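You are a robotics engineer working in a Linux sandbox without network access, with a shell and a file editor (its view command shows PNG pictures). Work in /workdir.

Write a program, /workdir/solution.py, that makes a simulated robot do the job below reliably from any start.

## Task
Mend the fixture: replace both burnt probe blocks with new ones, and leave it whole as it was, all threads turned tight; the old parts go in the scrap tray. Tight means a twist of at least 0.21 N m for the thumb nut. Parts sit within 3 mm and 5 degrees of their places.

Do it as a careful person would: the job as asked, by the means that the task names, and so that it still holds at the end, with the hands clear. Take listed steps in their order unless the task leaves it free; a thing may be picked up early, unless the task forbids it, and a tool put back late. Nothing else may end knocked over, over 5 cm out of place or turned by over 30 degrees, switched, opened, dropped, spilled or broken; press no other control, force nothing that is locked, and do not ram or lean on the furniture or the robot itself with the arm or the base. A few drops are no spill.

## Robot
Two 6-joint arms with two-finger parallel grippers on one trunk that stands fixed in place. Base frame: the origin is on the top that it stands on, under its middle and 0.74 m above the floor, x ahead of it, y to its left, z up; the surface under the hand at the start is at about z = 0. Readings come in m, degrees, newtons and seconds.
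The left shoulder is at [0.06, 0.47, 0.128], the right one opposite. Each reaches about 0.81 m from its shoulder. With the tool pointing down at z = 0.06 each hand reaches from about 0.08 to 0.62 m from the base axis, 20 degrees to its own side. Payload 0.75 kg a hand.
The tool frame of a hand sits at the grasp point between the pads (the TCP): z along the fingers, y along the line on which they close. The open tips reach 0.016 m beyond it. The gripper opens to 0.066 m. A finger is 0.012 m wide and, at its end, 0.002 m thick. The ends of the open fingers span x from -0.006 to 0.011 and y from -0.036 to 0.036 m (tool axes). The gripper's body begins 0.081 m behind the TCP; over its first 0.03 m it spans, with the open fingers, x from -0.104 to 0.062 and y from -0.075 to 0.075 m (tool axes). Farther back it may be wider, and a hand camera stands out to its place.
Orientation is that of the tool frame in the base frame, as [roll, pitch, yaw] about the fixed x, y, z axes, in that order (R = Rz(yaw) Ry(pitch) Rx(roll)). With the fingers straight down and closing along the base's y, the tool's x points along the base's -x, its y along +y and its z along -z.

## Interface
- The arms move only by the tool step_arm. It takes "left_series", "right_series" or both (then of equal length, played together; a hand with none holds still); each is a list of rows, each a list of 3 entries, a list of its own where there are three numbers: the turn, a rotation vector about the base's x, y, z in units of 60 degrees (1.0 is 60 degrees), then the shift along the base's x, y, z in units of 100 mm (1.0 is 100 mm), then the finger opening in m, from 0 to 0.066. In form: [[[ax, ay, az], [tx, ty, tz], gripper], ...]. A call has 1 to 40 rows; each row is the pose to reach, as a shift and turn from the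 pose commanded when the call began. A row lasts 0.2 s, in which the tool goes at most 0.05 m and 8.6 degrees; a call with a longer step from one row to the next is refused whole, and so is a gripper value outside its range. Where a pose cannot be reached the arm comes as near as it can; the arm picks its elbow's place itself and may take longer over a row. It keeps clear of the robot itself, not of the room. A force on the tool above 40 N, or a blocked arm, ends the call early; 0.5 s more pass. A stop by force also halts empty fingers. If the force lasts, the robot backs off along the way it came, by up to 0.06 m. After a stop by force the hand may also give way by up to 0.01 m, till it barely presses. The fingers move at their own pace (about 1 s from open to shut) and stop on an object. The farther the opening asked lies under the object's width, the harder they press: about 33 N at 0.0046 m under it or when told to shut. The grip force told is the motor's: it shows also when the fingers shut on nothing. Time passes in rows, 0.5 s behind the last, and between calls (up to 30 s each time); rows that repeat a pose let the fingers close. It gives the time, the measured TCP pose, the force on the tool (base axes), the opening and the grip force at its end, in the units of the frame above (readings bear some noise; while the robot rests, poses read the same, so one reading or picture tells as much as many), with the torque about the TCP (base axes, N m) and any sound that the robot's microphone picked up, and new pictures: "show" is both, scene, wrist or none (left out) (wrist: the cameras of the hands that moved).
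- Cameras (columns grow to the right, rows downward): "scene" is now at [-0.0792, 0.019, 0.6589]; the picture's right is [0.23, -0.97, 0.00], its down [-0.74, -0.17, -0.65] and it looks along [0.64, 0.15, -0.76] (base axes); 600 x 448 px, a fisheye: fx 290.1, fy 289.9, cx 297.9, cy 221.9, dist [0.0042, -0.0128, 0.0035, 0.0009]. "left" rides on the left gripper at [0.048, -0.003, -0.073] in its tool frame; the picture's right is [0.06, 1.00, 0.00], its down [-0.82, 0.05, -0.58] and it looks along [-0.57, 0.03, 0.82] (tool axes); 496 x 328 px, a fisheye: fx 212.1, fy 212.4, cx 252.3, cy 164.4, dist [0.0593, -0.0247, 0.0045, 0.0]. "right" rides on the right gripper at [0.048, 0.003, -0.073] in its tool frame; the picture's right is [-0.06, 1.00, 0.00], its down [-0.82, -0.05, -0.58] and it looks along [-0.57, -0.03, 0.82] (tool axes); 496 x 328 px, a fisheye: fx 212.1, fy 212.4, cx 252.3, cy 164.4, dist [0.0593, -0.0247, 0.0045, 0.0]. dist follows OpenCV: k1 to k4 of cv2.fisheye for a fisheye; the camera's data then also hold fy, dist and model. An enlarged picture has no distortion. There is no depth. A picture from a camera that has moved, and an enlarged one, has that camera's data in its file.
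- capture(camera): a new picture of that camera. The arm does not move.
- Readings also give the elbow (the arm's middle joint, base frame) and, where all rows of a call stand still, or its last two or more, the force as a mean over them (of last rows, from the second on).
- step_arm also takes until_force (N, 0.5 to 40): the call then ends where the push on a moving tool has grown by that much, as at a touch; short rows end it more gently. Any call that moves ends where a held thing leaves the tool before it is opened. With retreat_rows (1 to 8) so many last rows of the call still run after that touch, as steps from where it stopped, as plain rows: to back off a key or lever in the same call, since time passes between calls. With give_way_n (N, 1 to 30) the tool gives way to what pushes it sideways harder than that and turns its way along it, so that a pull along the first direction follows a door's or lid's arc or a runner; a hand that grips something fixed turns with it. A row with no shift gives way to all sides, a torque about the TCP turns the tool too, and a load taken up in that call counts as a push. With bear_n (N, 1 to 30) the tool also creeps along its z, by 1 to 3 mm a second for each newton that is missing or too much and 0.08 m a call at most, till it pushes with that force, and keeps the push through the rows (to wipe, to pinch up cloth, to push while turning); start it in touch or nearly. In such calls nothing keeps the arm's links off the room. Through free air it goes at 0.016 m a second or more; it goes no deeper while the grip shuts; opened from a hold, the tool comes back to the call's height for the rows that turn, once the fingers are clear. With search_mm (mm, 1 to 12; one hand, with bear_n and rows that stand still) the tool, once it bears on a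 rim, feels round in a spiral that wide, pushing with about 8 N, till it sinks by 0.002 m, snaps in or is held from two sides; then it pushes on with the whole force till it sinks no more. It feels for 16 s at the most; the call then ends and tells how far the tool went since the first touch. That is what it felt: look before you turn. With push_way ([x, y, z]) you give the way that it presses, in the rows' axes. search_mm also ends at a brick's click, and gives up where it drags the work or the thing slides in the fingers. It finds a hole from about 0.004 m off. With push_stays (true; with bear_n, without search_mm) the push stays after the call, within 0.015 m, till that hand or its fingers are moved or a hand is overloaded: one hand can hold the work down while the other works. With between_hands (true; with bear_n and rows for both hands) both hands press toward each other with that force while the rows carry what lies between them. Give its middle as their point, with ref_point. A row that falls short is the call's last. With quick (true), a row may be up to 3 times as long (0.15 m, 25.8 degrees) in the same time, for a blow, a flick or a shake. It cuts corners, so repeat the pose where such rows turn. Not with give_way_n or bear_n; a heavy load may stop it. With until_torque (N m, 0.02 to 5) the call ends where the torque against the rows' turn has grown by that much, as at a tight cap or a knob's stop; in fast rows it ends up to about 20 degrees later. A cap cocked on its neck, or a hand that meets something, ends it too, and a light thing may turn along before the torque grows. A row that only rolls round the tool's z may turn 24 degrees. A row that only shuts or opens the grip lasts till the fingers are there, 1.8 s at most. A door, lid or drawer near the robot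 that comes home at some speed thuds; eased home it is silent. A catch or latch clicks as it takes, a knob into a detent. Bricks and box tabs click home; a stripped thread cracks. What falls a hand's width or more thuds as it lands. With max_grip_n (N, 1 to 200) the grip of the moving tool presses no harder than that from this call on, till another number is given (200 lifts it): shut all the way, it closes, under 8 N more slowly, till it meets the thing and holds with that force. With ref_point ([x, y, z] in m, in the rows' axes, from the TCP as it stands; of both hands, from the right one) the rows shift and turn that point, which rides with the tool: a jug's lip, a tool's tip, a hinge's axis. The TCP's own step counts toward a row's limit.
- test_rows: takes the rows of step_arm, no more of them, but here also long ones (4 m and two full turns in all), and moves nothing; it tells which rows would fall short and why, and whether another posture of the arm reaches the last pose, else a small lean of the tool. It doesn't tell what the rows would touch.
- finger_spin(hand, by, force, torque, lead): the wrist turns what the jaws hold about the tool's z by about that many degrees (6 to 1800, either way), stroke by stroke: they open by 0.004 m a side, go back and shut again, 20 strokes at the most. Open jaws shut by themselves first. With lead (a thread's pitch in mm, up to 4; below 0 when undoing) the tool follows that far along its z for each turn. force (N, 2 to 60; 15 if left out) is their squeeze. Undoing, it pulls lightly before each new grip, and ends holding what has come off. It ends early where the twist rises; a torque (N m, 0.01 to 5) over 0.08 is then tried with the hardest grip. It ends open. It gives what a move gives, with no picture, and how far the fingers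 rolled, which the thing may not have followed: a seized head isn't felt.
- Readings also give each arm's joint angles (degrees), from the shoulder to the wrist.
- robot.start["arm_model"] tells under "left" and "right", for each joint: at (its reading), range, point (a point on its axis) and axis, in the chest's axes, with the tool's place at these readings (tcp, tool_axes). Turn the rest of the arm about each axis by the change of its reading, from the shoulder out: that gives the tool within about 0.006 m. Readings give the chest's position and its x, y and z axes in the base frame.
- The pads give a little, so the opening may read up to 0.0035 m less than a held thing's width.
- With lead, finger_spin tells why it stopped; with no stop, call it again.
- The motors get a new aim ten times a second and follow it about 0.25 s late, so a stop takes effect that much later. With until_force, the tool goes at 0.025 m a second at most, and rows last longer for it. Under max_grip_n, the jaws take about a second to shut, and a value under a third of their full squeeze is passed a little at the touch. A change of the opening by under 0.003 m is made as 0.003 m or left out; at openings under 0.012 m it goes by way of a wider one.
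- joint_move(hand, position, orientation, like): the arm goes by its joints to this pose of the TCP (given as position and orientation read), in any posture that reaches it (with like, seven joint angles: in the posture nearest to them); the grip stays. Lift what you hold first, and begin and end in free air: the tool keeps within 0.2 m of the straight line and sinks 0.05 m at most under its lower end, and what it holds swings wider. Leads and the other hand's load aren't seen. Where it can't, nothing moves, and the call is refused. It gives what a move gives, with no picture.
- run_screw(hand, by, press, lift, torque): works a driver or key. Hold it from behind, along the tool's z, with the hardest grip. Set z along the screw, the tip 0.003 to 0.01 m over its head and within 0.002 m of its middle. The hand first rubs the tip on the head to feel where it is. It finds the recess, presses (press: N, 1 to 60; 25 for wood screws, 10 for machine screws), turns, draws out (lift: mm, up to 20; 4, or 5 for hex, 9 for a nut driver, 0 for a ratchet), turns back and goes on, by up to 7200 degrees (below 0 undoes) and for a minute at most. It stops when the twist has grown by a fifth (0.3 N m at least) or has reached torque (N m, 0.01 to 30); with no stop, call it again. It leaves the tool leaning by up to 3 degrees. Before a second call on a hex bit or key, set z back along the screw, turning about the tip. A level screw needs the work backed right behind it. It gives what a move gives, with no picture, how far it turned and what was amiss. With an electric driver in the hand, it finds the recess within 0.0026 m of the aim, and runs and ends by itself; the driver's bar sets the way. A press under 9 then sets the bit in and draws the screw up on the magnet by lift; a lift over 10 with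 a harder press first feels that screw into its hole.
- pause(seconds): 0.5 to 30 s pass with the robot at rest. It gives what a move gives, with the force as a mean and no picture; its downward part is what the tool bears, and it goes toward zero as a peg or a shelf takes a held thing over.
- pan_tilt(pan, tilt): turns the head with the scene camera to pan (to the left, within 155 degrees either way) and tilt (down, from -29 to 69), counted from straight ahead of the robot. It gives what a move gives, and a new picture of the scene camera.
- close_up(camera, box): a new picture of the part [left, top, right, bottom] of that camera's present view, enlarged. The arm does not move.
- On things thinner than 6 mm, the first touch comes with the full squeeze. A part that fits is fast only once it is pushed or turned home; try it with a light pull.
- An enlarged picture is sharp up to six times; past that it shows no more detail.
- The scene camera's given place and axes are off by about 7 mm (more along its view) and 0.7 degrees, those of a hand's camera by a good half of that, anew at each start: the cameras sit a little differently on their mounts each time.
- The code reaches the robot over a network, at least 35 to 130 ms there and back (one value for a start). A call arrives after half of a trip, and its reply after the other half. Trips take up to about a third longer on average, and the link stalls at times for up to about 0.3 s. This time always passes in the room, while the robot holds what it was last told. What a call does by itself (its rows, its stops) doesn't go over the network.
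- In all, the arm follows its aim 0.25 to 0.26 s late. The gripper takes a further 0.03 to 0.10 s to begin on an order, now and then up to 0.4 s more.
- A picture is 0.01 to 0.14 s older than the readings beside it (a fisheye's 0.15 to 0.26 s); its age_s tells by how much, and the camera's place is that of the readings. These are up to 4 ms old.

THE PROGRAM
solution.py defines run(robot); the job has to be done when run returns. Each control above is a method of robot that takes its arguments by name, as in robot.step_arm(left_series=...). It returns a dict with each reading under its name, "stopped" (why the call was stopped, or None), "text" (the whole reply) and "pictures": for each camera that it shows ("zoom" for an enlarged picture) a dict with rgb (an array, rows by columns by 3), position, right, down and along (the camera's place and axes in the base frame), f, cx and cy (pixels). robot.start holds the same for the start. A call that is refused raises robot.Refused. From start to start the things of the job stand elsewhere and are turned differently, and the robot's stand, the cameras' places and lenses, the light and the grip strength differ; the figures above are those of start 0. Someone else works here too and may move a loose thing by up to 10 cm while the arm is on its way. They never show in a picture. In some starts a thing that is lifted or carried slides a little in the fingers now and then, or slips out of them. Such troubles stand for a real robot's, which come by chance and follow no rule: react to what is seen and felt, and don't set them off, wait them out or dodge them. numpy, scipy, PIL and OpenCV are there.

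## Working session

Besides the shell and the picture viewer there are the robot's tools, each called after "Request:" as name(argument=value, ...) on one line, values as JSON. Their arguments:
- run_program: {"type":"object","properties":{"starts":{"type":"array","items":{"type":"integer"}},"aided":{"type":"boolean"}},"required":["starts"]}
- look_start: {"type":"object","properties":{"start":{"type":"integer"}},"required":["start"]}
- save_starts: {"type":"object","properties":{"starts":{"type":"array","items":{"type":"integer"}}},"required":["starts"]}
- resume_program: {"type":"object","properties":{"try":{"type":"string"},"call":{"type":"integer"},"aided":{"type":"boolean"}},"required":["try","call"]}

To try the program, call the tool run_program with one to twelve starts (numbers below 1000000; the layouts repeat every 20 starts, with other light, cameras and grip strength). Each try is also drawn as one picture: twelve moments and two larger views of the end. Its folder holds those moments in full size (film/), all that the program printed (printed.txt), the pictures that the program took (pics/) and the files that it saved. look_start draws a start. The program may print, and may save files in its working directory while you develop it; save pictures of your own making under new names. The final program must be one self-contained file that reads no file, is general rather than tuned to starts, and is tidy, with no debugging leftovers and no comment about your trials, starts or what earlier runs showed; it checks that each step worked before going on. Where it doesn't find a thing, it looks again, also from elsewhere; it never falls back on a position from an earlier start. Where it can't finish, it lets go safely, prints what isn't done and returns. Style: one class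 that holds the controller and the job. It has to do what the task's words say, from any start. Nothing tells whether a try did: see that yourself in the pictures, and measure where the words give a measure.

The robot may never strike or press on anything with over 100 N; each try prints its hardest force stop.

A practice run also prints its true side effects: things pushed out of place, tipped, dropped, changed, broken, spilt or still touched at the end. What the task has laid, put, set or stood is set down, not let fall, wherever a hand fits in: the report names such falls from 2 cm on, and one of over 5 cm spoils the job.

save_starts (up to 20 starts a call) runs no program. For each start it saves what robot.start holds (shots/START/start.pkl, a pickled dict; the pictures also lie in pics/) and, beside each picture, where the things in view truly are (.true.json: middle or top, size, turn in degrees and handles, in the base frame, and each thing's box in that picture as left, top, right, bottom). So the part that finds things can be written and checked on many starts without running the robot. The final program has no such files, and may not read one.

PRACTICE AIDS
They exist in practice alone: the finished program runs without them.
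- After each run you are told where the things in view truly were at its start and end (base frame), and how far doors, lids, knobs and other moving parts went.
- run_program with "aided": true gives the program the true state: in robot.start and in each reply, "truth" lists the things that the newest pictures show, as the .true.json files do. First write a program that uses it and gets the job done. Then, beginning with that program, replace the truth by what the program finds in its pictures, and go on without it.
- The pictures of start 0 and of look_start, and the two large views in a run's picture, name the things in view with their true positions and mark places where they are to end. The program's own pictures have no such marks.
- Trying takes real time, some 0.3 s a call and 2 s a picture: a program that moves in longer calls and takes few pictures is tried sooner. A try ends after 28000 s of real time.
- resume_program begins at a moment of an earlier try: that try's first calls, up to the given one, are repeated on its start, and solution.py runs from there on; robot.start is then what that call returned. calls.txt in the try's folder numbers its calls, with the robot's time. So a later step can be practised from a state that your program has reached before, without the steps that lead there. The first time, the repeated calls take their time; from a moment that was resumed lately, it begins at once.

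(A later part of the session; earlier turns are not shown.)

View /tmp/m.jpg

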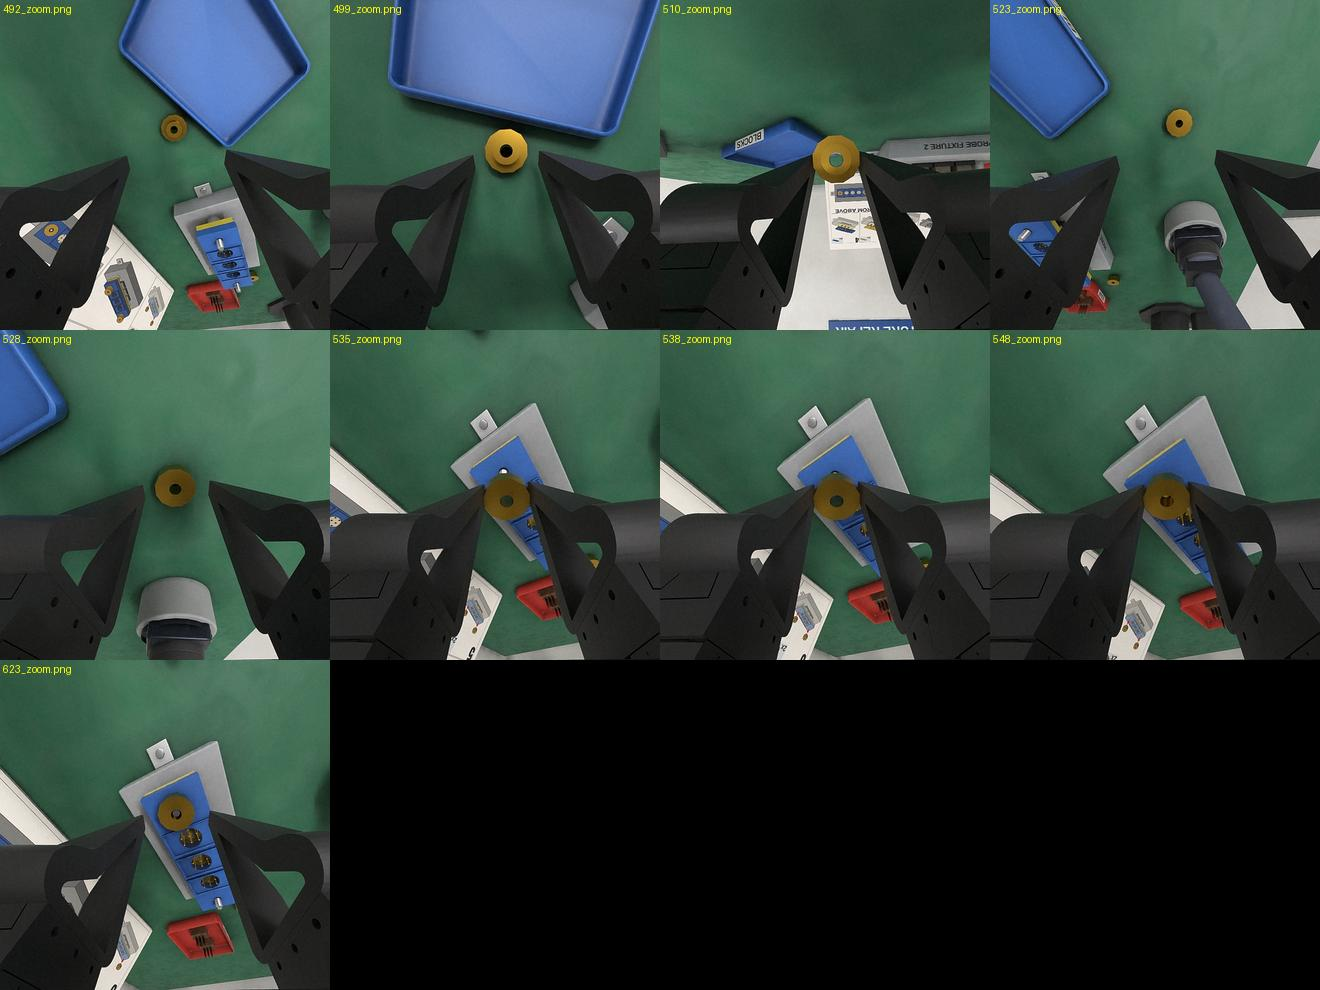

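```bash
cd /workdir; ls; ls dev runs; wc -l dev/a_geom.py dev/b_robot.py dev/c_job.py; cat dev/build.py; cat dev/full.py; cat dev/hooks.py
```

```text
dev
dev_old1
dev_old2
dev_old3
dev_old4
pics
runs
shots
solution.py
start0
tmp.py
tmp2.py
dev:
__pycache__
a_geom.py
b_robot.py
build.py
c_job.py
ctl.py
drops.py
edit.py
fing.pkl
fing2.pkl
full.py
hooks.py
lib.py
mont.py
plot.py
stat.py
vis.py
x1.py
x10.py
x11.py
x12.py
x13.py
x14.py
x15.py
x16.py
x2.py
x3.py
x4.py
x5.py
x6.py
x7.py
x8.py
x9.py

runs:
002_start0
003_start0
004_start0
004_start11
004_start17
004_start3
005_start3
006_start3
007_start17
008_start17
009_start17
010_start17
011_start17
012_start17
013_start17
014_start17
015_start17
016_start17
017_start17
018_start17
019_start17
020_start17
021_start17
022_start9
023_start9
024_start15
024_start2
024_start9
025_start15
026_start15
027_start15
028_start15
029_start20
029_start22
029_start24
029_start26
029_start35
029_start37
030_start29
030_start30
030_start33
030_start36
030_start38
030_start40
030_start42
030_start46
031_start21
031_start23
031_start25
031_start27
031_start28
031_start31
031_start32
031_start34
031_start39
031_start49
031_start50
032_start31
033_start31
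034_start31
035_start31
  565 dev/a_geom.py
  396 dev/b_robot.py
  690 dev/c_job.py
 1651 total
import sys
s=''.join(open('/workdir/dev/'+f).read() for f in ('a_geom.py','b_robot.py','c_job.py'))
if len(sys.argv)>1:
    s+=''.join('\n'+open('/workdir/dev/'+f).read() for f in ('hooks.py','drops.py',sys.argv[1]))
open('/workdir/solution.py','w').write(s)
compile(s,'solution.py','exec')
def run(robot):
    import contextlib
    j=FixtureRepair(robot)
    class Tee:
        def __init__(s): s.f=open('log.txt','w'); s.keep=[]
        def write(s,t): s.f.write(t); s.f.flush(); s.keep.append(t)
        def flush(s): pass
    tee=Tee()
    try:
        with contextlib.redirect_stdout(tee): j.run()
    finally:
        dump(j)
        print('\n'.join(l[:110] for l in ''.join(tee.keep).split('\n') if l.startswith(('Trouble','Giving','The fixture')))[-700:])


# ---- dev hooks
import pickle, time, os
np.set_printoptions(precision=2, suppress=True, linewidth=170)
LOG = []
def show(T):
    v = untwist(T) if np.ndim(T) == 2 else T
    return np.round(np.r_[v[:3] * 1000, np.degrees(v[3:])], 2)
_fit = fit
NCALL = [0, 0]
def fit(sights, prior, sigma, start=None, reach=12, step=0.003):
    F = _fit(sights, prior, sigma, start, reach, step)
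    T, share = F[:2]
    import sys
    who = sys._getframe(1).f_code.co_name
    if who == '<genexpr>': return F
    NCALL[1] += 1
    print(f'   [{NCALL[0]}] fit#{NCALL[1]} {who} share {share:.2f} d', show(inv(prior) @ T), *([show(T)[:3].round(), f'lean {lean(T):.0f} merit {F.merit:.2f}'] if who == 'sight_loose' else []))
    os.makedirs('fits', exist_ok=True)
    for k, (view, solids) in enumerate(sights):
        im = cv2.resize(view['rgb'], None, fx=1.5, fy=1.5, interpolation=cv2.INTER_CUBIC)
        P, uv, n, hues, o, _ = visible_edges(view, solids, T, step)
        if len(P):
            d, sc = seek_edges(view, uv, n, o, hues, 2.5)
            for p, dd, s in zip(uv, d, sc):
                col = (0, 255, 0) if abs(dd) < .6 and s > .08 else (255, 255, 0) if abs(dd) < 1.3 and s > .08 else (255, 0, 0)
                cv2.circle(im, tuple(int(v) for v in np.round(((p + .5) * 1.5 - .5) * 16)), 16, col, -1, cv2.LINE_AA, 4)
        cv2.imwrite(f'fits/{NCALL[1]:03d}_{k}.jpg', im[..., ::-1])
    pickle.dump((sights, prior, sigma, start, reach, step), open(f'fits/{NCALL[1]:03d}.pkl', 'wb'))
    return F
_call = FixtureRepair.call
def call(self, control, **k):
    r = _call(self, control, **k)
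    NCALL[0] += 1
    self.ncall = NCALL[0]
    LOG.append((control, k, {a: b for a, b in r.items() if a != 'pictures'}))
    if r.get('stopped'): print(f'   [{NCALL[0]}] STOPPED', control, r['stopped'][:90])
    std = ('left_', 'right_', 'chest', 'head pan', 'time_s', 'left joints', 'right joints')
    extra = [l for l in r['text'].split('\n') if not l.startswith(std) and 'times; it has' not in l and not l.startswith(('stops so far', 'stopped in row'))]
    if extra and control not in ('capture', 'test_rows'): print(f'   [{NCALL[0]}] {control}:', ' | '.join(extra)[:400])
    return r
FixtureRepair.call = call
_shake = FixtureRepair.shake
def _wrap_settle(f):
    def g(self, hand, target, *a, **k):
        n0 = NCALL[0]
        f(self, hand, target, *a, **k); ok = True
        print(f'   [{NCALL[0]}] t={self.state["time_s"]} settle {hand} n={NCALL[0]-n0} ok={ok} miss', show(gap(self.tool(hand), target)))
        return ok
    return g
FixtureRepair.settle = _wrap_settle(FixtureRepair.settle)
def dump(job):
    pickle.dump(LOG, open('log.pkl', 'wb'))
    pickle.dump({k: v for k, v in job.__dict__.items() if k != 'robot'}, open('job.pkl', 'wb'))
def restore(robot, path, base=None):
    job = FixtureRepair.__new__(FixtureRepair)
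    job.__dict__.update(pickle.load(open('/workdir/runs/' + path, 'rb')))
    job.robot = robot
    NCALL[0] = getattr(job, 'ncall', 0) if base is None else base
    for p in job.parts:
        hue = p['solids'][0]['hue']; p.update(KINDS[p['kind']])
        if not hue: p['solids'] = unseen(p['solids'])
    if not hasattr(job, 'random'):
        job.random = np.random.default_rng(0); job.to_do = ['x'] * 5
        job.block_tray = dict(BLOCK_TRAY, pose=job.block_tray, seen=True)
        for a in job.hands.values(): a['doubt'] = np.inf
    if not hasattr(job, 'headroom'):
        tall = np.pad(job.tall, ((50, 0), (0, 0)), constant_values=1); job.mat = np.pad(job.mat, ((50, 0), (0, 0)))
        job.headroom = cv2.distanceTransform(1 - tall, cv2.DIST_L2, 5) * CELL
    for a in job.hands.values(): a['limits'][2], a['limits'][4, 0] = (0.35, 2.65), 0.3
    job.scrap_tray['solids'] = SCRAP_TRAY['solids']
    job.state = dict(robot.start) if 'left_position' in robot.start else job.state
    return job

def tell(j,h,tag=''):
    r=j.state
    print(f'  [{NCALL[0]}]',tag,'t',r['time_s'],'q',r[h+'_joint angles'],'w',j.width(h),'F',r[h+'_finger_force'],r[h+'_wrist_force'],r[h+'_wrist_torque'],'lag',show(gap(j.reading(h),j.hands[h]['rest'])))

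def checkpoint(j, tag=''):
    os.makedirs('ck', exist_ok=True)
    pickle.dump({k: v for k, v in j.__dict__.items() if k != 'robot'}, open(f'ck/{NCALL[0]}.pkl', 'wb'))
    print(f'== [{NCALL[0]}] t={j.state["time_s"]} {tag}')
def _ck(name):
    f = getattr(FixtureRepair, name, None)
    if f is None: return
    def g(self, *a, **k):
        r = f(self, *a, **k)
        checkpoint(self, f'{name} {[x["kind"] if isinstance(x, dict) else x for x in a if isinstance(x, (str, dict))]} -> {r if isinstance(r, (bool, str)) else ""}')
        return r
    setattr(FixtureRepair, name, g)
for _n in ('unscrew', 'set_down', 'take_off', 'get_ready', 'pick_up', 'put_on', 'straddle', 'set_aside', 'scrap', 'put_back', 'screw_down', 'look_for', 'free_hands', 'find_burnt', 'drag'): _ck(_n)
def _after(name, say):
    f = getattr(FixtureRepair, name)
    def g(self, *a, **k):
        r = f(self, *a, **k)
        print(f'   [{NCALL[0]}] {name}', say(self, r, *a))
        return r
    setattr(FixtureRepair, name, g)
def _inhand(j, h):
    a = j.hands[h]
    g = inv(a['grasp']) @ (TIPS if a['part']['kind'] != 'nut' else shift(z=TIP))
    return f"tips in part {show(g)[:3]} pitch {pitch(g):.1f} heading {heading(g):.1f}"
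_after('sight_held', lambda j, r, h, v: _inhand(j, h))
_after('sight_seated', lambda j, r, v, p: f"{p['kind']} {r} raised {p['raised'] * 1000:.1f}")
_after('choose_landing', lambda j, r, h, s: f'{show(r)[:2]} lean {lean(r):.0f} tool pitch {pitch(j.landing_pose(h, r)):.0f} heading {heading(j.landing_pose(h, r)):.0f}')
_after('choose_grasp', lambda j, r, h, p, g: r and f'{show(r[0])[:3]} pitch {pitch(r[0]):.0f} heading {heading(r[0]):.0f} roll {np.degrees(np.arcsin(r[0][2, 1])):.0f} need {pitch(inv(p["pose"]) @ r[0]):.0f} {r[1:]}')
_after('search_view', lambda j, r, v, p, n: f"{p['kind']} {r} {show(p['pose'])[:3]} lean {lean(p['pose']):.0f} heading {heading(p['pose']):.0f}")
_after('lower', lambda j, r, h, t: f'{r * 1000:.1f} lag {j.lag(h) * 1000:.1f}')
_after('feel', lambda j, r, h, *a: f'z {j.tool(h)[2, 3] * 1000:.1f} lag {j.lag(h) * 1000:.1f}')
_after('insert', lambda j, r, h, t: f'{show(gap(j.tool(h), t))} lag {j.lag(h) * 1000:.1f}')
_after('find_fixture', lambda j, r: f'{show(j.fixture)} head {show(j.head)}')
_after('find_trays', lambda j, r: f"{show(j.block_tray['pose'])} {show(j.scrap_tray['pose'])}")
_after('calibrate_arm', lambda j, r, h: f"{h} {np.degrees(j.hands[h]['errors'][:6])} {j.hands[h]['errors'][6:] * 1000}")
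_after('roll_back', lambda j, r, h, n, a: f"raised {n['raised'] * 1000:.1f} off {show(gap(j.tool(h), j.grasp_pose(h, n, j.where(n))))[:3]} lean {lean(j.tool(h)):.1f}")

_search = FixtureRepair.search_view
def search_view(self, view, part, near):
    os.makedirs('views', exist_ok=True)
    pickle.dump((view, dict(part), near, {k: v for k, v in self.__dict__.items() if k not in ('robot', 'state', 'lens', 'mat', 'tall', 'headroom')}), open(f'views/{NCALL[0]}_{part["kind"][:5]}.pkl', 'wb'))
    return _search(self, view, part, near)
FixtureRepair.search_view = search_view
```

```bash
cd /workdir; cat dev/a_geom.py
```

```text
"""Mend the probe fixture: take it apart, swap the burnt probe blocks, and build it up again.

The arms are soft and their readings are off by some degrees, so every fine move is measured with
the hand's camera: edge models of the fingers, the fixture and the parts are fitted to its pictures.
Poses are 4 x 4 matrices, lengths are in metres.
"""
from collections import namedtuple
from functools import lru_cache
from itertools import product

import cv2
import numpy as np
from numpy.linalg import inv, norm
from scipy.ndimage import gaussian_filter1d, uniform_filter1d
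from scipy.optimize import least_squares
from scipy.spatial.transform import Rotation


# ---------------------------------------------------------------------------------------- geometry

def pose(position=(0, 0, 0), axes=None):
    T = np.eye(4)
    T[:3, 3] = position
    if axes is not None:
        T[:3, :3] = axes
    return T


def shift(x=0.0, y=0.0, z=0.0):
    return pose((x, y, z))


def spin(degrees):
    """A turn about z."""
    return twist([0, 0, 0, 0, 0, np.radians(degrees)])


def swing(degrees):
    """A turn about y."""
    return twist([0, 0, 0, 0, np.radians(degrees), 0])


def twist(v):
    return pose(v[:3], cv2.Rodrigues(np.array(v[3:], float))[0])


def untwist(T):
    return np.r_[T[:3, 3], Rotation.from_matrix(T[:3, :3]).as_rotvec()]


def gap(A, B):
    """The shift and the turn, in base axes, that take pose B to pose A."""
    return np.r_[A[:3, 3] - B[:3, 3], Rotation.from_matrix(A[:3, :3] @ B[:3, :3].T).as_rotvec()]


def distance(A, B):
    """How far apart two poses are, seen from above."""
    return norm(A[:2, 3] - B[:2, 3])


def moved(T, v):
    return pose(T[:3, 3] + v[:3], twist(v)[:3, :3] @ T[:3, :3])


def at_height(T, z):
    return pose((T[0, 3], T[1, 3], z), T[:3, :3])


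def level(T):
    """The upright pose with the same place and heading."""
    return pose(T[:3, 3]) @ spin(heading(T))


def apply(T, points):
    return np.asarray(points) @ T[:3, :3].T + T[:3, 3]


def heading(T):
    """The turn about the vertical, of a part that stands or a tool that points down."""
    return np.degrees(np.arctan2(-T[0, 1], T[1, 1]))


def lean(T):
    """Degrees by which a part is off upright."""
    return np.degrees(np.arccos(np.clip(T[2, 2], -1, 1)))


def pitch(T):
    """Degrees by which a tool is swung about its closing line, from pointing down."""
    return np.degrees(np.arctan2(T[2, 0], -T[2, 2]))


def wrap(degrees, period=360):
    return (degrees + period / 2) % period - period / 2


def grid(*axes):
    return np.stack(np.meshgrid(*axes, indexing="ij"), -1).reshape(-1, len(axes))


def span(limit, step):
    n = int(round(limit / step))
    return np.arange(-n, n + 1) * step


def twists(vectors):
    T = np.tile(np.eye(4), (len(vectors), 1, 1))
    T[:, :3, 3] = vectors[:, :3]
    T[:, :3, :3] = Rotation.from_rotvec(vectors[:, 3:]).as_matrix()
    return T


def spread(mm, degrees):
    """Six standard deviations of a pose, from one or three in millimetres and in degrees."""
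    return np.r_[np.ones(3) * mm / 1000, np.radians(np.ones(3) * degrees)]


# ------------------------------------------------------------------------------------------ shapes

def rect(size_x, size_y, x=0.0, y=0.0):
    return np.array([[-1, -1], [1, -1], [1, 1], [-1, 1]]) * [size_x / 2, size_y / 2] + [x, y]


def ring(diameter, x=0.0, y=0.0, sides=16):
    a = (np.arange(sides) + 0.5) * 2 * np.pi / sides
    return np.c_[np.cos(a), np.sin(a)] * diameter / 2 + [x, y]


def prism(outline, z0, z1, hue, holes=(), foot=True, upper=None):
    """A convex solid. One without a hue only hides things; without foot its lower edges aren't used."""
    n = len(outline)
    i = np.arange(n)
    j = (i + 1) % n
    low = np.c_[outline, np.full(n, z0)]
    high = np.c_[outline if upper is None else upper, np.full(n, z1)]
    normals = np.cross(low[j] - low, high - low)
    normals /= norm(normals, axis=1)[:, None]
    planes = np.r_[np.c_[normals, -(normals * low).sum(1)], [[0, 0, 1, -z1], [0, 0, -1, z0]]]
    edges = [np.c_[high, high[j], i, np.full(n, n)], np.c_[low, high, i, (i - 1) % n]]
    if foot:
        edges.append(np.c_[low, low[j], i, np.full(n, n + 1)])
    return dict(hue=hue, planes=planes, edges=np.concatenate(edges), height=z1 - z0, thin=False, shiny=False,
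                middle=(low + high).mean(0) / 2, holes=[np.c_[h, np.full(len(h), z1)] for h in holes])


def placed(solids, T):
    """The solids, moved by T."""
    back = inv(T)
    return [dict(s, planes=s["planes"] @ back, middle=apply(T, s["middle"]), holes=[apply(T, h) for h in s["holes"]],
                 edges=np.c_[apply(T, s["edges"][:, :3]), apply(T, s["edges"][:, 3:6]), s["edges"][:, 6:]])
            for s in solids]


def unseen(solids):
    return [dict(s, hue=None) for s in solids]


def corners(solids):
    return np.unique(np.concatenate([s["edges"][:, :6].reshape(-1, 3) for s in solids]), axis=0)


def resting(solids, T, point):
    """The pose, turned like T, in which solids stand on a point with their middle over it."""
    x, y, _ = apply(T, solids[0]["middle"])
    return pose(point - np.array([x, y, apply(T, corners(solids))[:, 2].min()])) @ T


def clearance(points, solids):
    """The least gap between some points and some solids; below zero where they cut."""
    return min((points @ s["planes"][:, :3].T + s["planes"][:, 3]).max(1).min() for s in solids)


def walls(size_x, size_y, height):
    """The rim of a tray."""
    return [prism(outline, 0, height, None) for side in (-1, 1) for outline in (
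        rect(0.006, size_y, x=side * (size_x / 2 - 0.003)), rect(size_x, 0.006, y=side * (size_y / 2 - 0.003)))]


def finger_tips(opening, length=0.024, margin=0.0):
    """The tapering ends of both fingers, in the tool frame."""
    solids = []
    for side in (-1, 1):
        cuts = []
        for back in (length, 0.0):
            x0, x1 = -0.0013 - 0.357 * back - margin, 0.0087 + 0.196 * back + margin
            y0, y1 = -0.00015 + 0.099 * back - margin, 0.00146 + 0.45 * back + margin
            cuts.append(rect(x1 - x0, y1 - y0, (x0 + x1) / 2, side * (opening + y0 + y1) / 2))
        solids.append(prism(cuts[0], TIP - length, TIP + margin, "dark", foot=False, upper=cuts[1]))
    return solids


def gripper(opening):
    """What the gripper hides from its own camera."""
    knuckles = [prism(rect(0.03, 0.07, 0.017, side * (opening / 2 + 0.041)), -0.055, -0.032, None)
                for side in (-1, 1)]
    return unseen(finger_tips(opening, 0.065, 0.0004)) + knuckles


@lru_cache
def hull_points(opening):
    """Points all over the fingers, the near face of the gripper's body and the wrist, in the tool frame."""
    cuts = [corners(finger_tips(opening, length)) for length in np.arange(0.003, 0.075, 0.004)]
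    body = grid(np.linspace(-0.104, 0.062, 12), np.linspace(-0.075, 0.075, 11), [-0.081])
    wrist = np.c_[ring(0.09, sides=8), np.full(8, -HAND)]
    return np.unique(np.concatenate(cuts + [body, wrist]), axis=0)


def finger_room(G, opening, solids):
    """The least gap between some solids and a gripper that comes to the pose G along its z."""
    points = hull_points(opening)
    return clearance(apply(G, np.r_[points, points - [0, 0, 0.035]]), solids)


HAND = 0.2                        # from the wrist to the TCP
TIP = 0.016                       # the finger tips lie this far beyond the TCP
TIPS = shift(0.0037, 0, TIP)      # their middle, in the tool frame
DOWN = np.diag([-1.0, 1, -1, 1])  # a tool that points down
STUDS = (-0.07, 0.07)             # along the fixture
POCKETS = (-0.034, 0.0, 0.034)
PITCH = 0.00125

BASE = ([prism(rect(0.11, 0.2), 0.0, 0.0295, "pale"), prism(rect(0.043, 0.099), 0.03, 0.038, "dark")]
        + [prism(ring(0.018, 0, y, 8), 0.03, 0.049, None) for y in STUDS]
        + [prism(ring(0.008, 0, y, 6), 0.049, 0.079, None) for y in STUDS])
WINDOWS = [ring(0.023, 0, y) for y in POCKETS]
STUD_HOLES = [ring(0.009, 0, y, 8) for y in STUDS]
FLIP = shift(z=0.021) @ swing(180)  # turns a nut over, about the middle of its head


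def nut_shape():
    hole = [ring(0.0088, sides=8)]
    head = prism(ring(0.0305, sides=12), 0.005, 0.016, "brass", hole)
    collar = prism(ring(0.018, sides=12), 0.016, 0.021, "brass", hole, foot=False)
    return [dict(head, shiny=True)] + placed([dict(collar, shiny=True, thin=True)], FLIP)


def block_shape(body_hue, pin_hue):
    pins = [prism(ring(0.0026, x, y, 6), 0.018, 0.038, pin_hue, foot=False, upper=ring(0.0018, x, y, 6))
            for x in (-0.008, 0, 0.008) for y in (-0.004, 0.004)]
    return [prism(rect(0.036, 0.024), 0, 0.018, body_hue)] + [dict(pin, thin=True) for pin in pins]


# Each part has its origin under its middle and is gripped across its x. Heights in the fixture: entry,
# where it first meets it; stop, where it comes to rest when put on; seat, where it belongs.
# hold is the height above its underside at which the finger tips take it.
KINDS = {
    "nut": dict(solids=nut_shape(), hue="gold", size=(0.03, 0.03, 0.016), period=30,
                entry=0.08, stop=0.0745, seat=0.067, hold=0.007, opening=0.044),
    "nest plate": dict(solids=[prism(rect(0.054, 0.176), 0, 0.010, "blue", WINDOWS + STUD_HOLES)],
                       hue="blue", size=(0.054, 0.176, 0.010), period=180,
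                       entry=0.08, stop=0.057, seat=0.057, hold=0.0015, opening=0.066),
    "guide plate": dict(solids=[prism(rect(0.05, 0.176), 0, 0.008, "gold", WINDOWS + STUD_HOLES)],
                        hue="gold", size=(0.05, 0.176, 0.008), period=180,
                        entry=0.08, stop=0.049, seat=0.049, hold=0.0015, opening=0.066),
    "block": dict(solids=block_shape("pale", "gold"), hue="pale", size=(0.036, 0.024, 0.018), period=180,
                  entry=0.049, stop=0.03, seat=0.03, hold=0.0095, opening=0.05),
    "burnt block": dict(solids=block_shape("brown", "black"), hue="brown", size=(0.036, 0.024, 0.018), period=180,
                        entry=0.049, stop=0.03, seat=0.03, hold=0.0115, opening=0.05),
}
SCRAP_TRAY = dict(solids=[prism(rect(0.112, 0.142), 0, 0.025, "red", foot=False, upper=rect(0.12, 0.15))],
                  kind="scrap tray", hue="red", size=(0.12, 0.15, 0.025))
BLOCK_TRAY = dict(hue="blue", size=(0.1, 0.15, 0.016))
TRAY_FLOOR = 0.004


# ---------------------------------------------------------------------------------------- pictures

def camera_pose(picture):
    u, _, v = np.linalg.svd(np.array([picture["right"], picture["down"], picture["along"]]).T)
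    return pose(picture["position"], u @ v)


def project(picture, points):
    """Pixels of points that are given in the camera's frame."""
    x, y, z = np.moveaxis(np.asarray(points, float), -1, 0)
    if "dist" in picture:
        r = np.hypot(x, y) + 1e-12
        angle = np.arctan2(r, z)
        scale = angle * np.polyval(np.r_[picture["dist"][::-1], 1], angle ** 2) / r
    else:
        scale = 1 / np.maximum(z, 1e-4)
    return np.stack([picture["cx"] + picture["f"] * scale * x,
                     picture["cy"] + picture.get("fy", picture["f"]) * scale * y], -1)


def ramp(x, zero, one):
    return np.clip((x - zero) / (one - zero), 0, 1)


def hue_map(rgb, hue):
    """How well each pixel suits a hue, from 0 to 1."""
    rgb = np.asarray(rgb, np.float32)
    r, g, b = np.moveaxis(np.log(rgb + 8), -1, 0)
    if hue == "blue":
        return ramp(b - g, 0.12, 0.3) * ramp(b - r, 0.3, 0.5)
    if hue == "gold":
        return ramp(g - b, 0.25, 0.45) * ramp(r - g, -0.25, -0.08)
    if hue == "brass":  # gold, or white with glare
        return np.maximum(hue_map(rgb, "gold"), ramp(rgb[..., 0], 225, 245))
    if hue == "green":
        return ramp(g - r, 0.15, 0.3) * ramp(b - g, 0.08, -0.05)
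    if hue == "red":
        return ramp(r - g, 0.55, 0.8) * ramp(g - b, 0.6, 0.4)
    if hue == "brown":
        return ramp(r - g, 0.08, 0.18) * ramp(r - g, 0.65, 0.5) * ramp(g - b, 0.02, 0.12) * ramp(g - b, 0.75, 0.55)
    if hue == "black":
        return ramp(rgb.mean(-1), 45, 25)
    if hue == "pale":
        return ramp(abs(r - g), 0.3, 0.18) * ramp(abs(b - g), 0.4, 0.27) * ramp(rgb.mean(-1), 45, 70)
    return ramp(rgb.mean(-1), 115, 90) * ramp(g - r, 0.33, 0.2) * ramp(b - r, 0.5, 0.35)


def pixels(image, uv):
    uv = uv.astype(np.float32)
    return cv2.remap(image, uv[..., 0], uv[..., 1], cv2.INTER_LINEAR)


def hidden(points, eye, solids):
    """Which points have a solid between them and the eye."""
    out = np.zeros(len(points), bool)
    for solid in solids:
        planes = solid["planes"]
        a = points @ planes[:, :3].T + planes[:, 3]
        b = planes[:, :3] @ eye + planes[:, 3]
        t = a / np.where(abs(a - b) < 1e-12, 1e-12, a - b)
        enter = np.where((a > 0) & (b <= 0), t, 0).max(1)
        leave = np.where((a <= 0) & (b > 0), t, 1).min(1)
        out |= ~((a > 0) & (b > 0)).any(1) & (enter < leave)
    return out


def edge_points(solid, eye, up, step):
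    """Rows of point, tangent, inward direction and a flag that marks the outline."""
    edges, normals = solid["edges"], solid["planes"][:, :3]
    wall, other = edges[:, 6:].astype(int).T
    toward = eye - solid["middle"]
    facing = solid["planes"] @ np.r_[eye, 1] / norm(toward)
    shows, at_end = facing > 0, other >= len(facing) - 2
    outline = shows[wall] != shows[other]
    used = outline | (at_end & shows[other] & (facing[wall] * solid["height"] > 0.002))
    if solid["shiny"]:  # faces that mirror the mat don't stand out from it
        shows &= 2 * (normals @ toward) * (normals @ up) - toward @ up > -0.3 * norm(toward)
        used = np.where(at_end, shows[wall] != shows[other], outline)
    lines = [np.c_[edges[:, :6], -normals[np.where(shows[other], wall, other)], outline][used]]
    if shows[-2]:
        lines += [np.c_[h, np.roll(h, -1, 0), (h - h.mean(0)) / norm(h[0] - h.mean(0)), np.zeros(len(h))]
                  for h in solid["holes"]]
    lines = np.concatenate(lines)
    way = lines[:, 3:6] - lines[:, :3]
    length, ray = norm(way, axis=1), eye - lines[:, :3]
    n = np.maximum(1, np.round(norm(np.cross(way, ray), axis=1) / norm(ray, axis=1) / step)).astype(int)
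    k = np.repeat(np.arange(len(lines)), n)
    points = lines[k, :3] + way[k] * ((np.arange(len(k)) - (np.cumsum(n) - n)[k] + 0.5) / n[k])[:, None]
    return np.c_[points, way[k] / length[k, None], lines[k, 6:]]


def visible_edges(view, solids, T, step):
    """The edges of solids at pose T that a view shows: points, pixels, outward normals, hues and two flags."""
    M = inv(view["camera"]) @ T
    eye = inv(M)[:3, 3]
    rows, hues = [], []
    for solid in solids:
        if solid["hue"]:
            e = edge_points(solid, eye, T[2, :3], step)
            toward = eye - e[:, :3]
            near = e[:, :3] + 0.0008 * toward / norm(toward, axis=1)[:, None] + 0.0003 * e[:, 6:9]
            covered = hidden(near, eye, [s for s in solids if s is not solid])
            e = e[~covered & ~hidden(apply(T, near), view["camera"][:3, 3], view["screens"])]
            rows.append(np.c_[e, np.full(len(e), solid["thin"])])
            hues += [solid["hue"]] * len(e)
    e, hues = np.concatenate(rows), np.array(hues)
    local = apply(M, e[:, :3])
    uv = project(view, local)
    along = project(view, apply(M, e[:, :3] + 1e-4 * e[:, 3:6])) - uv
    inward = project(view, apply(M, e[:, :3] + 1e-4 * e[:, 6:9])) - uv
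    normal = along[:, ::-1] * [-1, 1] / (norm(along, axis=1)[:, None] + 1e-12)
    normal *= np.where((inward * normal).sum(1) > 0, -1, 1)[:, None]
    shown = (local[:, 2] > 0.01) & (uv > 4).all(1) & (uv < np.array(view["rgb"].shape[1::-1]) - 5).all(1)
    return e[shown, :3], uv[shown], normal[shown], hues[shown], e[shown, 9] > 0, e[shown, 10] > 0


def seek_edges(view, uv, normal, outline, hues, reach):
    """Search along the normals for edges with the right hue inside; gives offsets and scores."""
    s = span(reach + 5, 0.5)
    line = uv[:, None] + s[None, :, None] * normal[:, None]
    along = (normal[:, ::-1] * [-1, 1])[:, None]
    image = view["rgb"].astype(np.float32)
    profile = sum(pixels(image, line + k * along) for k in (-1, 0, 1)) / 3
    slope = 2 * norm(gaussian_filter1d(profile, 1.2, axis=1, order=1), axis=2)
    suits = np.zeros(slope.shape)
    for hue in set(hues):
        suits[hues == hue] = hue_map(profile[hues == hue], hue)
    suits = uniform_filter1d(suits, 5, axis=1)
    inside = np.roll(suits, 5, 1)
    fall = np.maximum(inside - np.roll(suits, -5, 1), 0)
    gate = np.where(outline[:, None], np.maximum(fall, 0.15 * inside), (inside + fall) / 2)
    peak = (slope >= np.roll(slope, 1, 1)) & (slope > np.roll(slope, -1, 1)) & (slope > 4) & (abs(s) <= reach)
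    score = peak * gate * slope / (slope + 12)
    i = np.arange(len(uv))
    j = np.clip((score * np.exp(-0.5 * (s / reach) ** 2)).argmax(1), 1, len(s) - 2)
    before, at, after = slope[i, j - 1], slope[i, j], slope[i, j + 1]
    return s[j] + 0.25 * np.clip((before - after) / np.minimum(before - 2 * at + after, -1e-6), -2, 2), score[i, j]


def outline_scores(view, solids, T, candidates, blur=3.0):
    """For candidate poses near T: how well the outline parts the solids' hue from its surroundings."""
    points, _, normal, hues, outline, _ = visible_edges(view, solids, T, 0.004)
    score = np.zeros(len(candidates))
    M = inv(view["camera"]) @ candidates
    for hue in set(hues[outline]):
        k = outline & (hues == hue)
        uv = project(view, points[k] @ M[:, :3, :3].transpose(0, 2, 1) + M[:, None, :3, 3])
        suits = cv2.GaussianBlur(hue_map(view["rgb"], hue).astype(np.float32), (0, 0), blur)
        score += (pixels(suits, uv - 1.5 * blur * normal[k]) - pixels(suits, uv + 1.5 * blur * normal[k])).sum(1)
    return score / max(outline.sum(), 10)


# share: of the edge points, those that agree (thin pins may fail to show); merit: the same of all
# points, but lower where they are few; information: what the pictures tell of the pose, in its own axes.
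Fit = namedtuple("Fit", "pose share merit information")


def best(fits):
    return max(fits, key=lambda f: f.merit)


def fit(sights, prior, sigma, start=None, reach=12, step=0.003):
    """Fit one pose to the edges in sights, a list of (view, solids)."""
    T = prior if start is None else start
    stiffness = np.diag(sigma ** -2.0)
    for r in [reach * 0.55 ** k for k in range(8) if reach * 0.55 ** k > 2.6] + [2.5, 2.5]:
        found, scores, thick = [], [], []
        for view, solids in sights:
            points, uv, normal, hues, outline, thin = visible_edges(view, solids, T, step)
            if len(points):
                offset, score = seek_edges(view, uv, normal, outline, hues, r)
                found.append((view, inv(view["camera"]), points, normal, (uv * normal).sum(1) + offset))
                scores.append(score)
                thick.append(~thin)
        if sum(map(len, scores)) < 12:
            return Fit(T, 0.0, 0.0, np.zeros((6, 6)))
        scores, thick = np.concatenate(scores), np.concatenate(thick)

        def misses(at):
            return np.concatenate([(project(v, apply(back @ at, p)) * n).sum(1) - o for v, back, p, n, o in found])

        for scale in (r / 1.5, r / 2.5, r / 4):
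            e = misses(T)
            J = np.stack([(misses(T @ twist(d)) - e) / 1e-5 for d in np.eye(6) * 1e-5], 1)
            weight = scores / (1 + (e / scale) ** 2) ** 2 / (2 * max(scale, 0.6)) ** 2
            information = J.T @ (J * weight[:, None])
            pull = J.T @ (weight * e) + stiffness @ untwist(inv(prior) @ T)
            T = T @ twist(-np.linalg.solve(information + stiffness, pull))
    agree = (abs(misses(T)) < 1.3) & (scores > 0.08)
    share = max(agree.mean(), agree[thick].sum() / max(thick.sum(), 30))
    return Fit(T, share, agree.sum() / (len(agree) + 40), information)


def wrong_way_up(view, T):
    """Whether a nut at T shows the other end: one is plain, on the other the collar's edge stands out."""
    eye = apply(inv(T), view["camera"][:3, 3])
    if abs(eye[2]) < 0.6 * norm(eye):
        return False
    spokes = ring(2, sides=48)[:, None] * np.arange(0.0065, 0.013, 0.0004)[:, None]
    spokes = apply(T if eye[2] > 0 else T @ FLIP, np.dstack([spokes, np.full(spokes.shape[:2], 0.016)]))
    light = pixels(view["rgb"], project(view, apply(inv(view["camera"]), spokes))).mean(2)
    light = uniform_filter1d(np.log(light + 20), 3, axis=0, mode="wrap")
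    kinks = abs(light[:, :-6] + light[:, 6:] - 2 * light[:, 3:-3]).max(1)
    kinks[hidden(spokes[:, -1], view["camera"][:3, 3], view["screens"])] = 0
    return (np.percentile(kinks, 75) > 0.17) == (eye[2] > 0)


def silhouettes(view, hue):
    """Outlines of the patches of a hue in a picture. Pale ones are also split into warm and cold."""
    masks = [hue_map(view["rgb"], hue) > 0.5]
    if hue == "pale":
        red, _, blue = np.moveaxis(np.log(cv2.GaussianBlur(view["rgb"], (0, 0), 1) + 8.0), -1, 0)
        masks += [masks[0] & (red - blue + 0.2 * (red - 5) > cut) for cut in (-0.06, 0.0, 0.06, 0.12, 0.18)]
    found = []
    for mask in masks:
        mask = cv2.morphologyEx(mask.astype(np.uint8), cv2.MORPH_OPEN, np.ones((5, 5), np.uint8))
        for contour in cv2.findContours(mask, cv2.RETR_LIST, cv2.CHAIN_APPROX_SIMPLE)[0]:
            reach = (contour[:, 0] @ ring(2).T).max(0)
            if cv2.contourArea(contour, True) < -150 and all(abs(reach - other).max() > 3 for other in found):
                found.append(reach)
    return found


def fill_silhouette(view, solid, reach, turns):
    """Place a solid, turned in given ways, so that it fills an outline; gives poses and misfits, the best first.

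    The outline is given by how far it reaches in sixteen directions of an undistorted picture.
    """
    ways, camera = ring(2), view["camera"]
    points = (corners([solid]) - solid["middle"]) @ turns.transpose(0, 2, 1)
    uv, depth = np.tile(reach @ ways / 8, (len(turns), 1)), np.full(len(turns), 0.2)
    for _ in range(4):
        ray = np.c_[(uv - [view["cx"], view["cy"]]) / view["f"], np.ones(len(uv))]
        to_mat = (camera[2, 3] + points[..., 2].min(1)) / np.maximum(-ray @ camera[2, :3], 0.1)
        depth = np.minimum(np.maximum(depth, 0.1), to_mat)
        middles = ray * depth[:, None]
        own = (project(view, points @ camera[:3, :3] + middles[:, None]) @ ways.T).max(1)
        uv, depth = uv + (reach - own) @ ways / 8, depth * own.mean(1) / reach.mean()
    poses = np.tile(np.eye(4), (len(turns), 1, 1))
    poses[:, :3, :3], poses[:, :3, 3] = turns, apply(camera, middles) - turns @ solid["middle"]
    misfit = np.sqrt(abs(reach - own) + 0.5).mean(1) + 10 * (poses[:, 2, 3] > 0.12)
    return poses[misfit.argsort()], np.sort(misfit)


def match_silhouettes(view, part, wanted):
    """For each patch of a part's colour in a wanted place: the best upright pose, and the best of any."""
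    body, random = part["solids"][0], np.random.default_rng(0)
    turns = Rotation.from_quat(random.normal(size=(4000, 4))).as_matrix()
    faces = [(0, 0)] if "plate" in part["kind"] else [(0, 0), (90, 0), (-90, 0), (0, 90), (0, -90)]
    turns = turns[turns[:, 2, 2] > (-0.5 if "block" in part["kind"] else -0.1)]
    rough = [(*fill_silhouette(view, body, reach, turns[:400]), reach) for reach in silhouettes(view, part["hue"])]
    rough = sorted((entry for entry in rough if wanted(entry[0][0])), key=lambda entry: entry[1][0])
    for _, _, reach in rough[:8]:
        guesses = []
        for face in faces:
            lying = Rotation.from_euler("xyz", [(*face, yaw) for yaw in range(0, 180, 12)], degrees=True)
            guesses += list(fill_silhouette(view, body, reach, lying.as_matrix())[0][:4])
        for T in fill_silhouette(view, body, reach, turns)[0][:20]:
            nearby = Rotation.from_rotvec(random.normal(0, 0.07, (80, 3))).as_matrix() @ T[:3, :3]
            guesses.append(fill_silhouette(view, body, reach, nearby)[0][0])
        sights = [(view, part["solids"])]
        yield (best(fit(sights, T, spread(10, [1, 1, 10]), reach=10, step=0.002) for T in guesses[:4]).pose,
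               best(fit(sights, T, spread(10, 10), reach=10, step=0.002) for T in guesses).pose)


def plan_view(view, z):
    """The picture, laid onto the level z and sampled on MAP."""
    local = apply(inv(view["camera"]), np.dstack([MAP, np.full(MAP.shape[:2], z)]))
    return pixels(view["rgb"], np.where(local[..., 2:] > 0.01, project(view, local), -9))


CELL = 0.002
MAP = np.stack(np.meshgrid(np.arange(-0.2, 0.7, CELL), np.arange(-0.6, 0.6, CELL), indexing="ij"), -1)


def patches(view, hue, z, least, most):
    """Poses (x across, y along) of the patches of a hue on level z whose two sides lie between bounds."""
    mask = (hue_map(plan_view(view, z), hue) > 0.5).astype(np.uint8)
    out = []
    for contour in cv2.findContours(mask, cv2.RETR_EXTERNAL, cv2.CHAIN_APPROX_SIMPLE)[0]:
        (column, row), (wide, high), angle = cv2.minAreaRect(contour)
        sides = (np.sort([wide, high]) + 1) * CELL
        if all(sides > least) and all(sides < most):
            x, y = MAP[0, 0] + np.array([row, column]) * CELL
            out.append(shift(x, y) @ spin(wrap((0 if wide > high else 90) - angle, 180)))
    return out


def on_map(image, points):
    """The values that an image on MAP has at some points."""
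    cells = np.round((np.asarray(points)[..., :2] - MAP[0, 0]) / CELL).astype(int)
    return image[tuple(np.moveaxis(np.clip(cells, 0, np.array(image.shape) - 1), -1, 0))]


def mark(mask, T, outline):
    """Fill an outline, given in the frame T, into a mask on MAP."""
    cells = (apply(T, np.c_[outline, np.zeros(len(outline))])[:, :2] - MAP[0, 0]) / CELL
    return cv2.fillPoly(mask, [np.round(cells[:, ::-1]).astype(np.int32)], 1)
```

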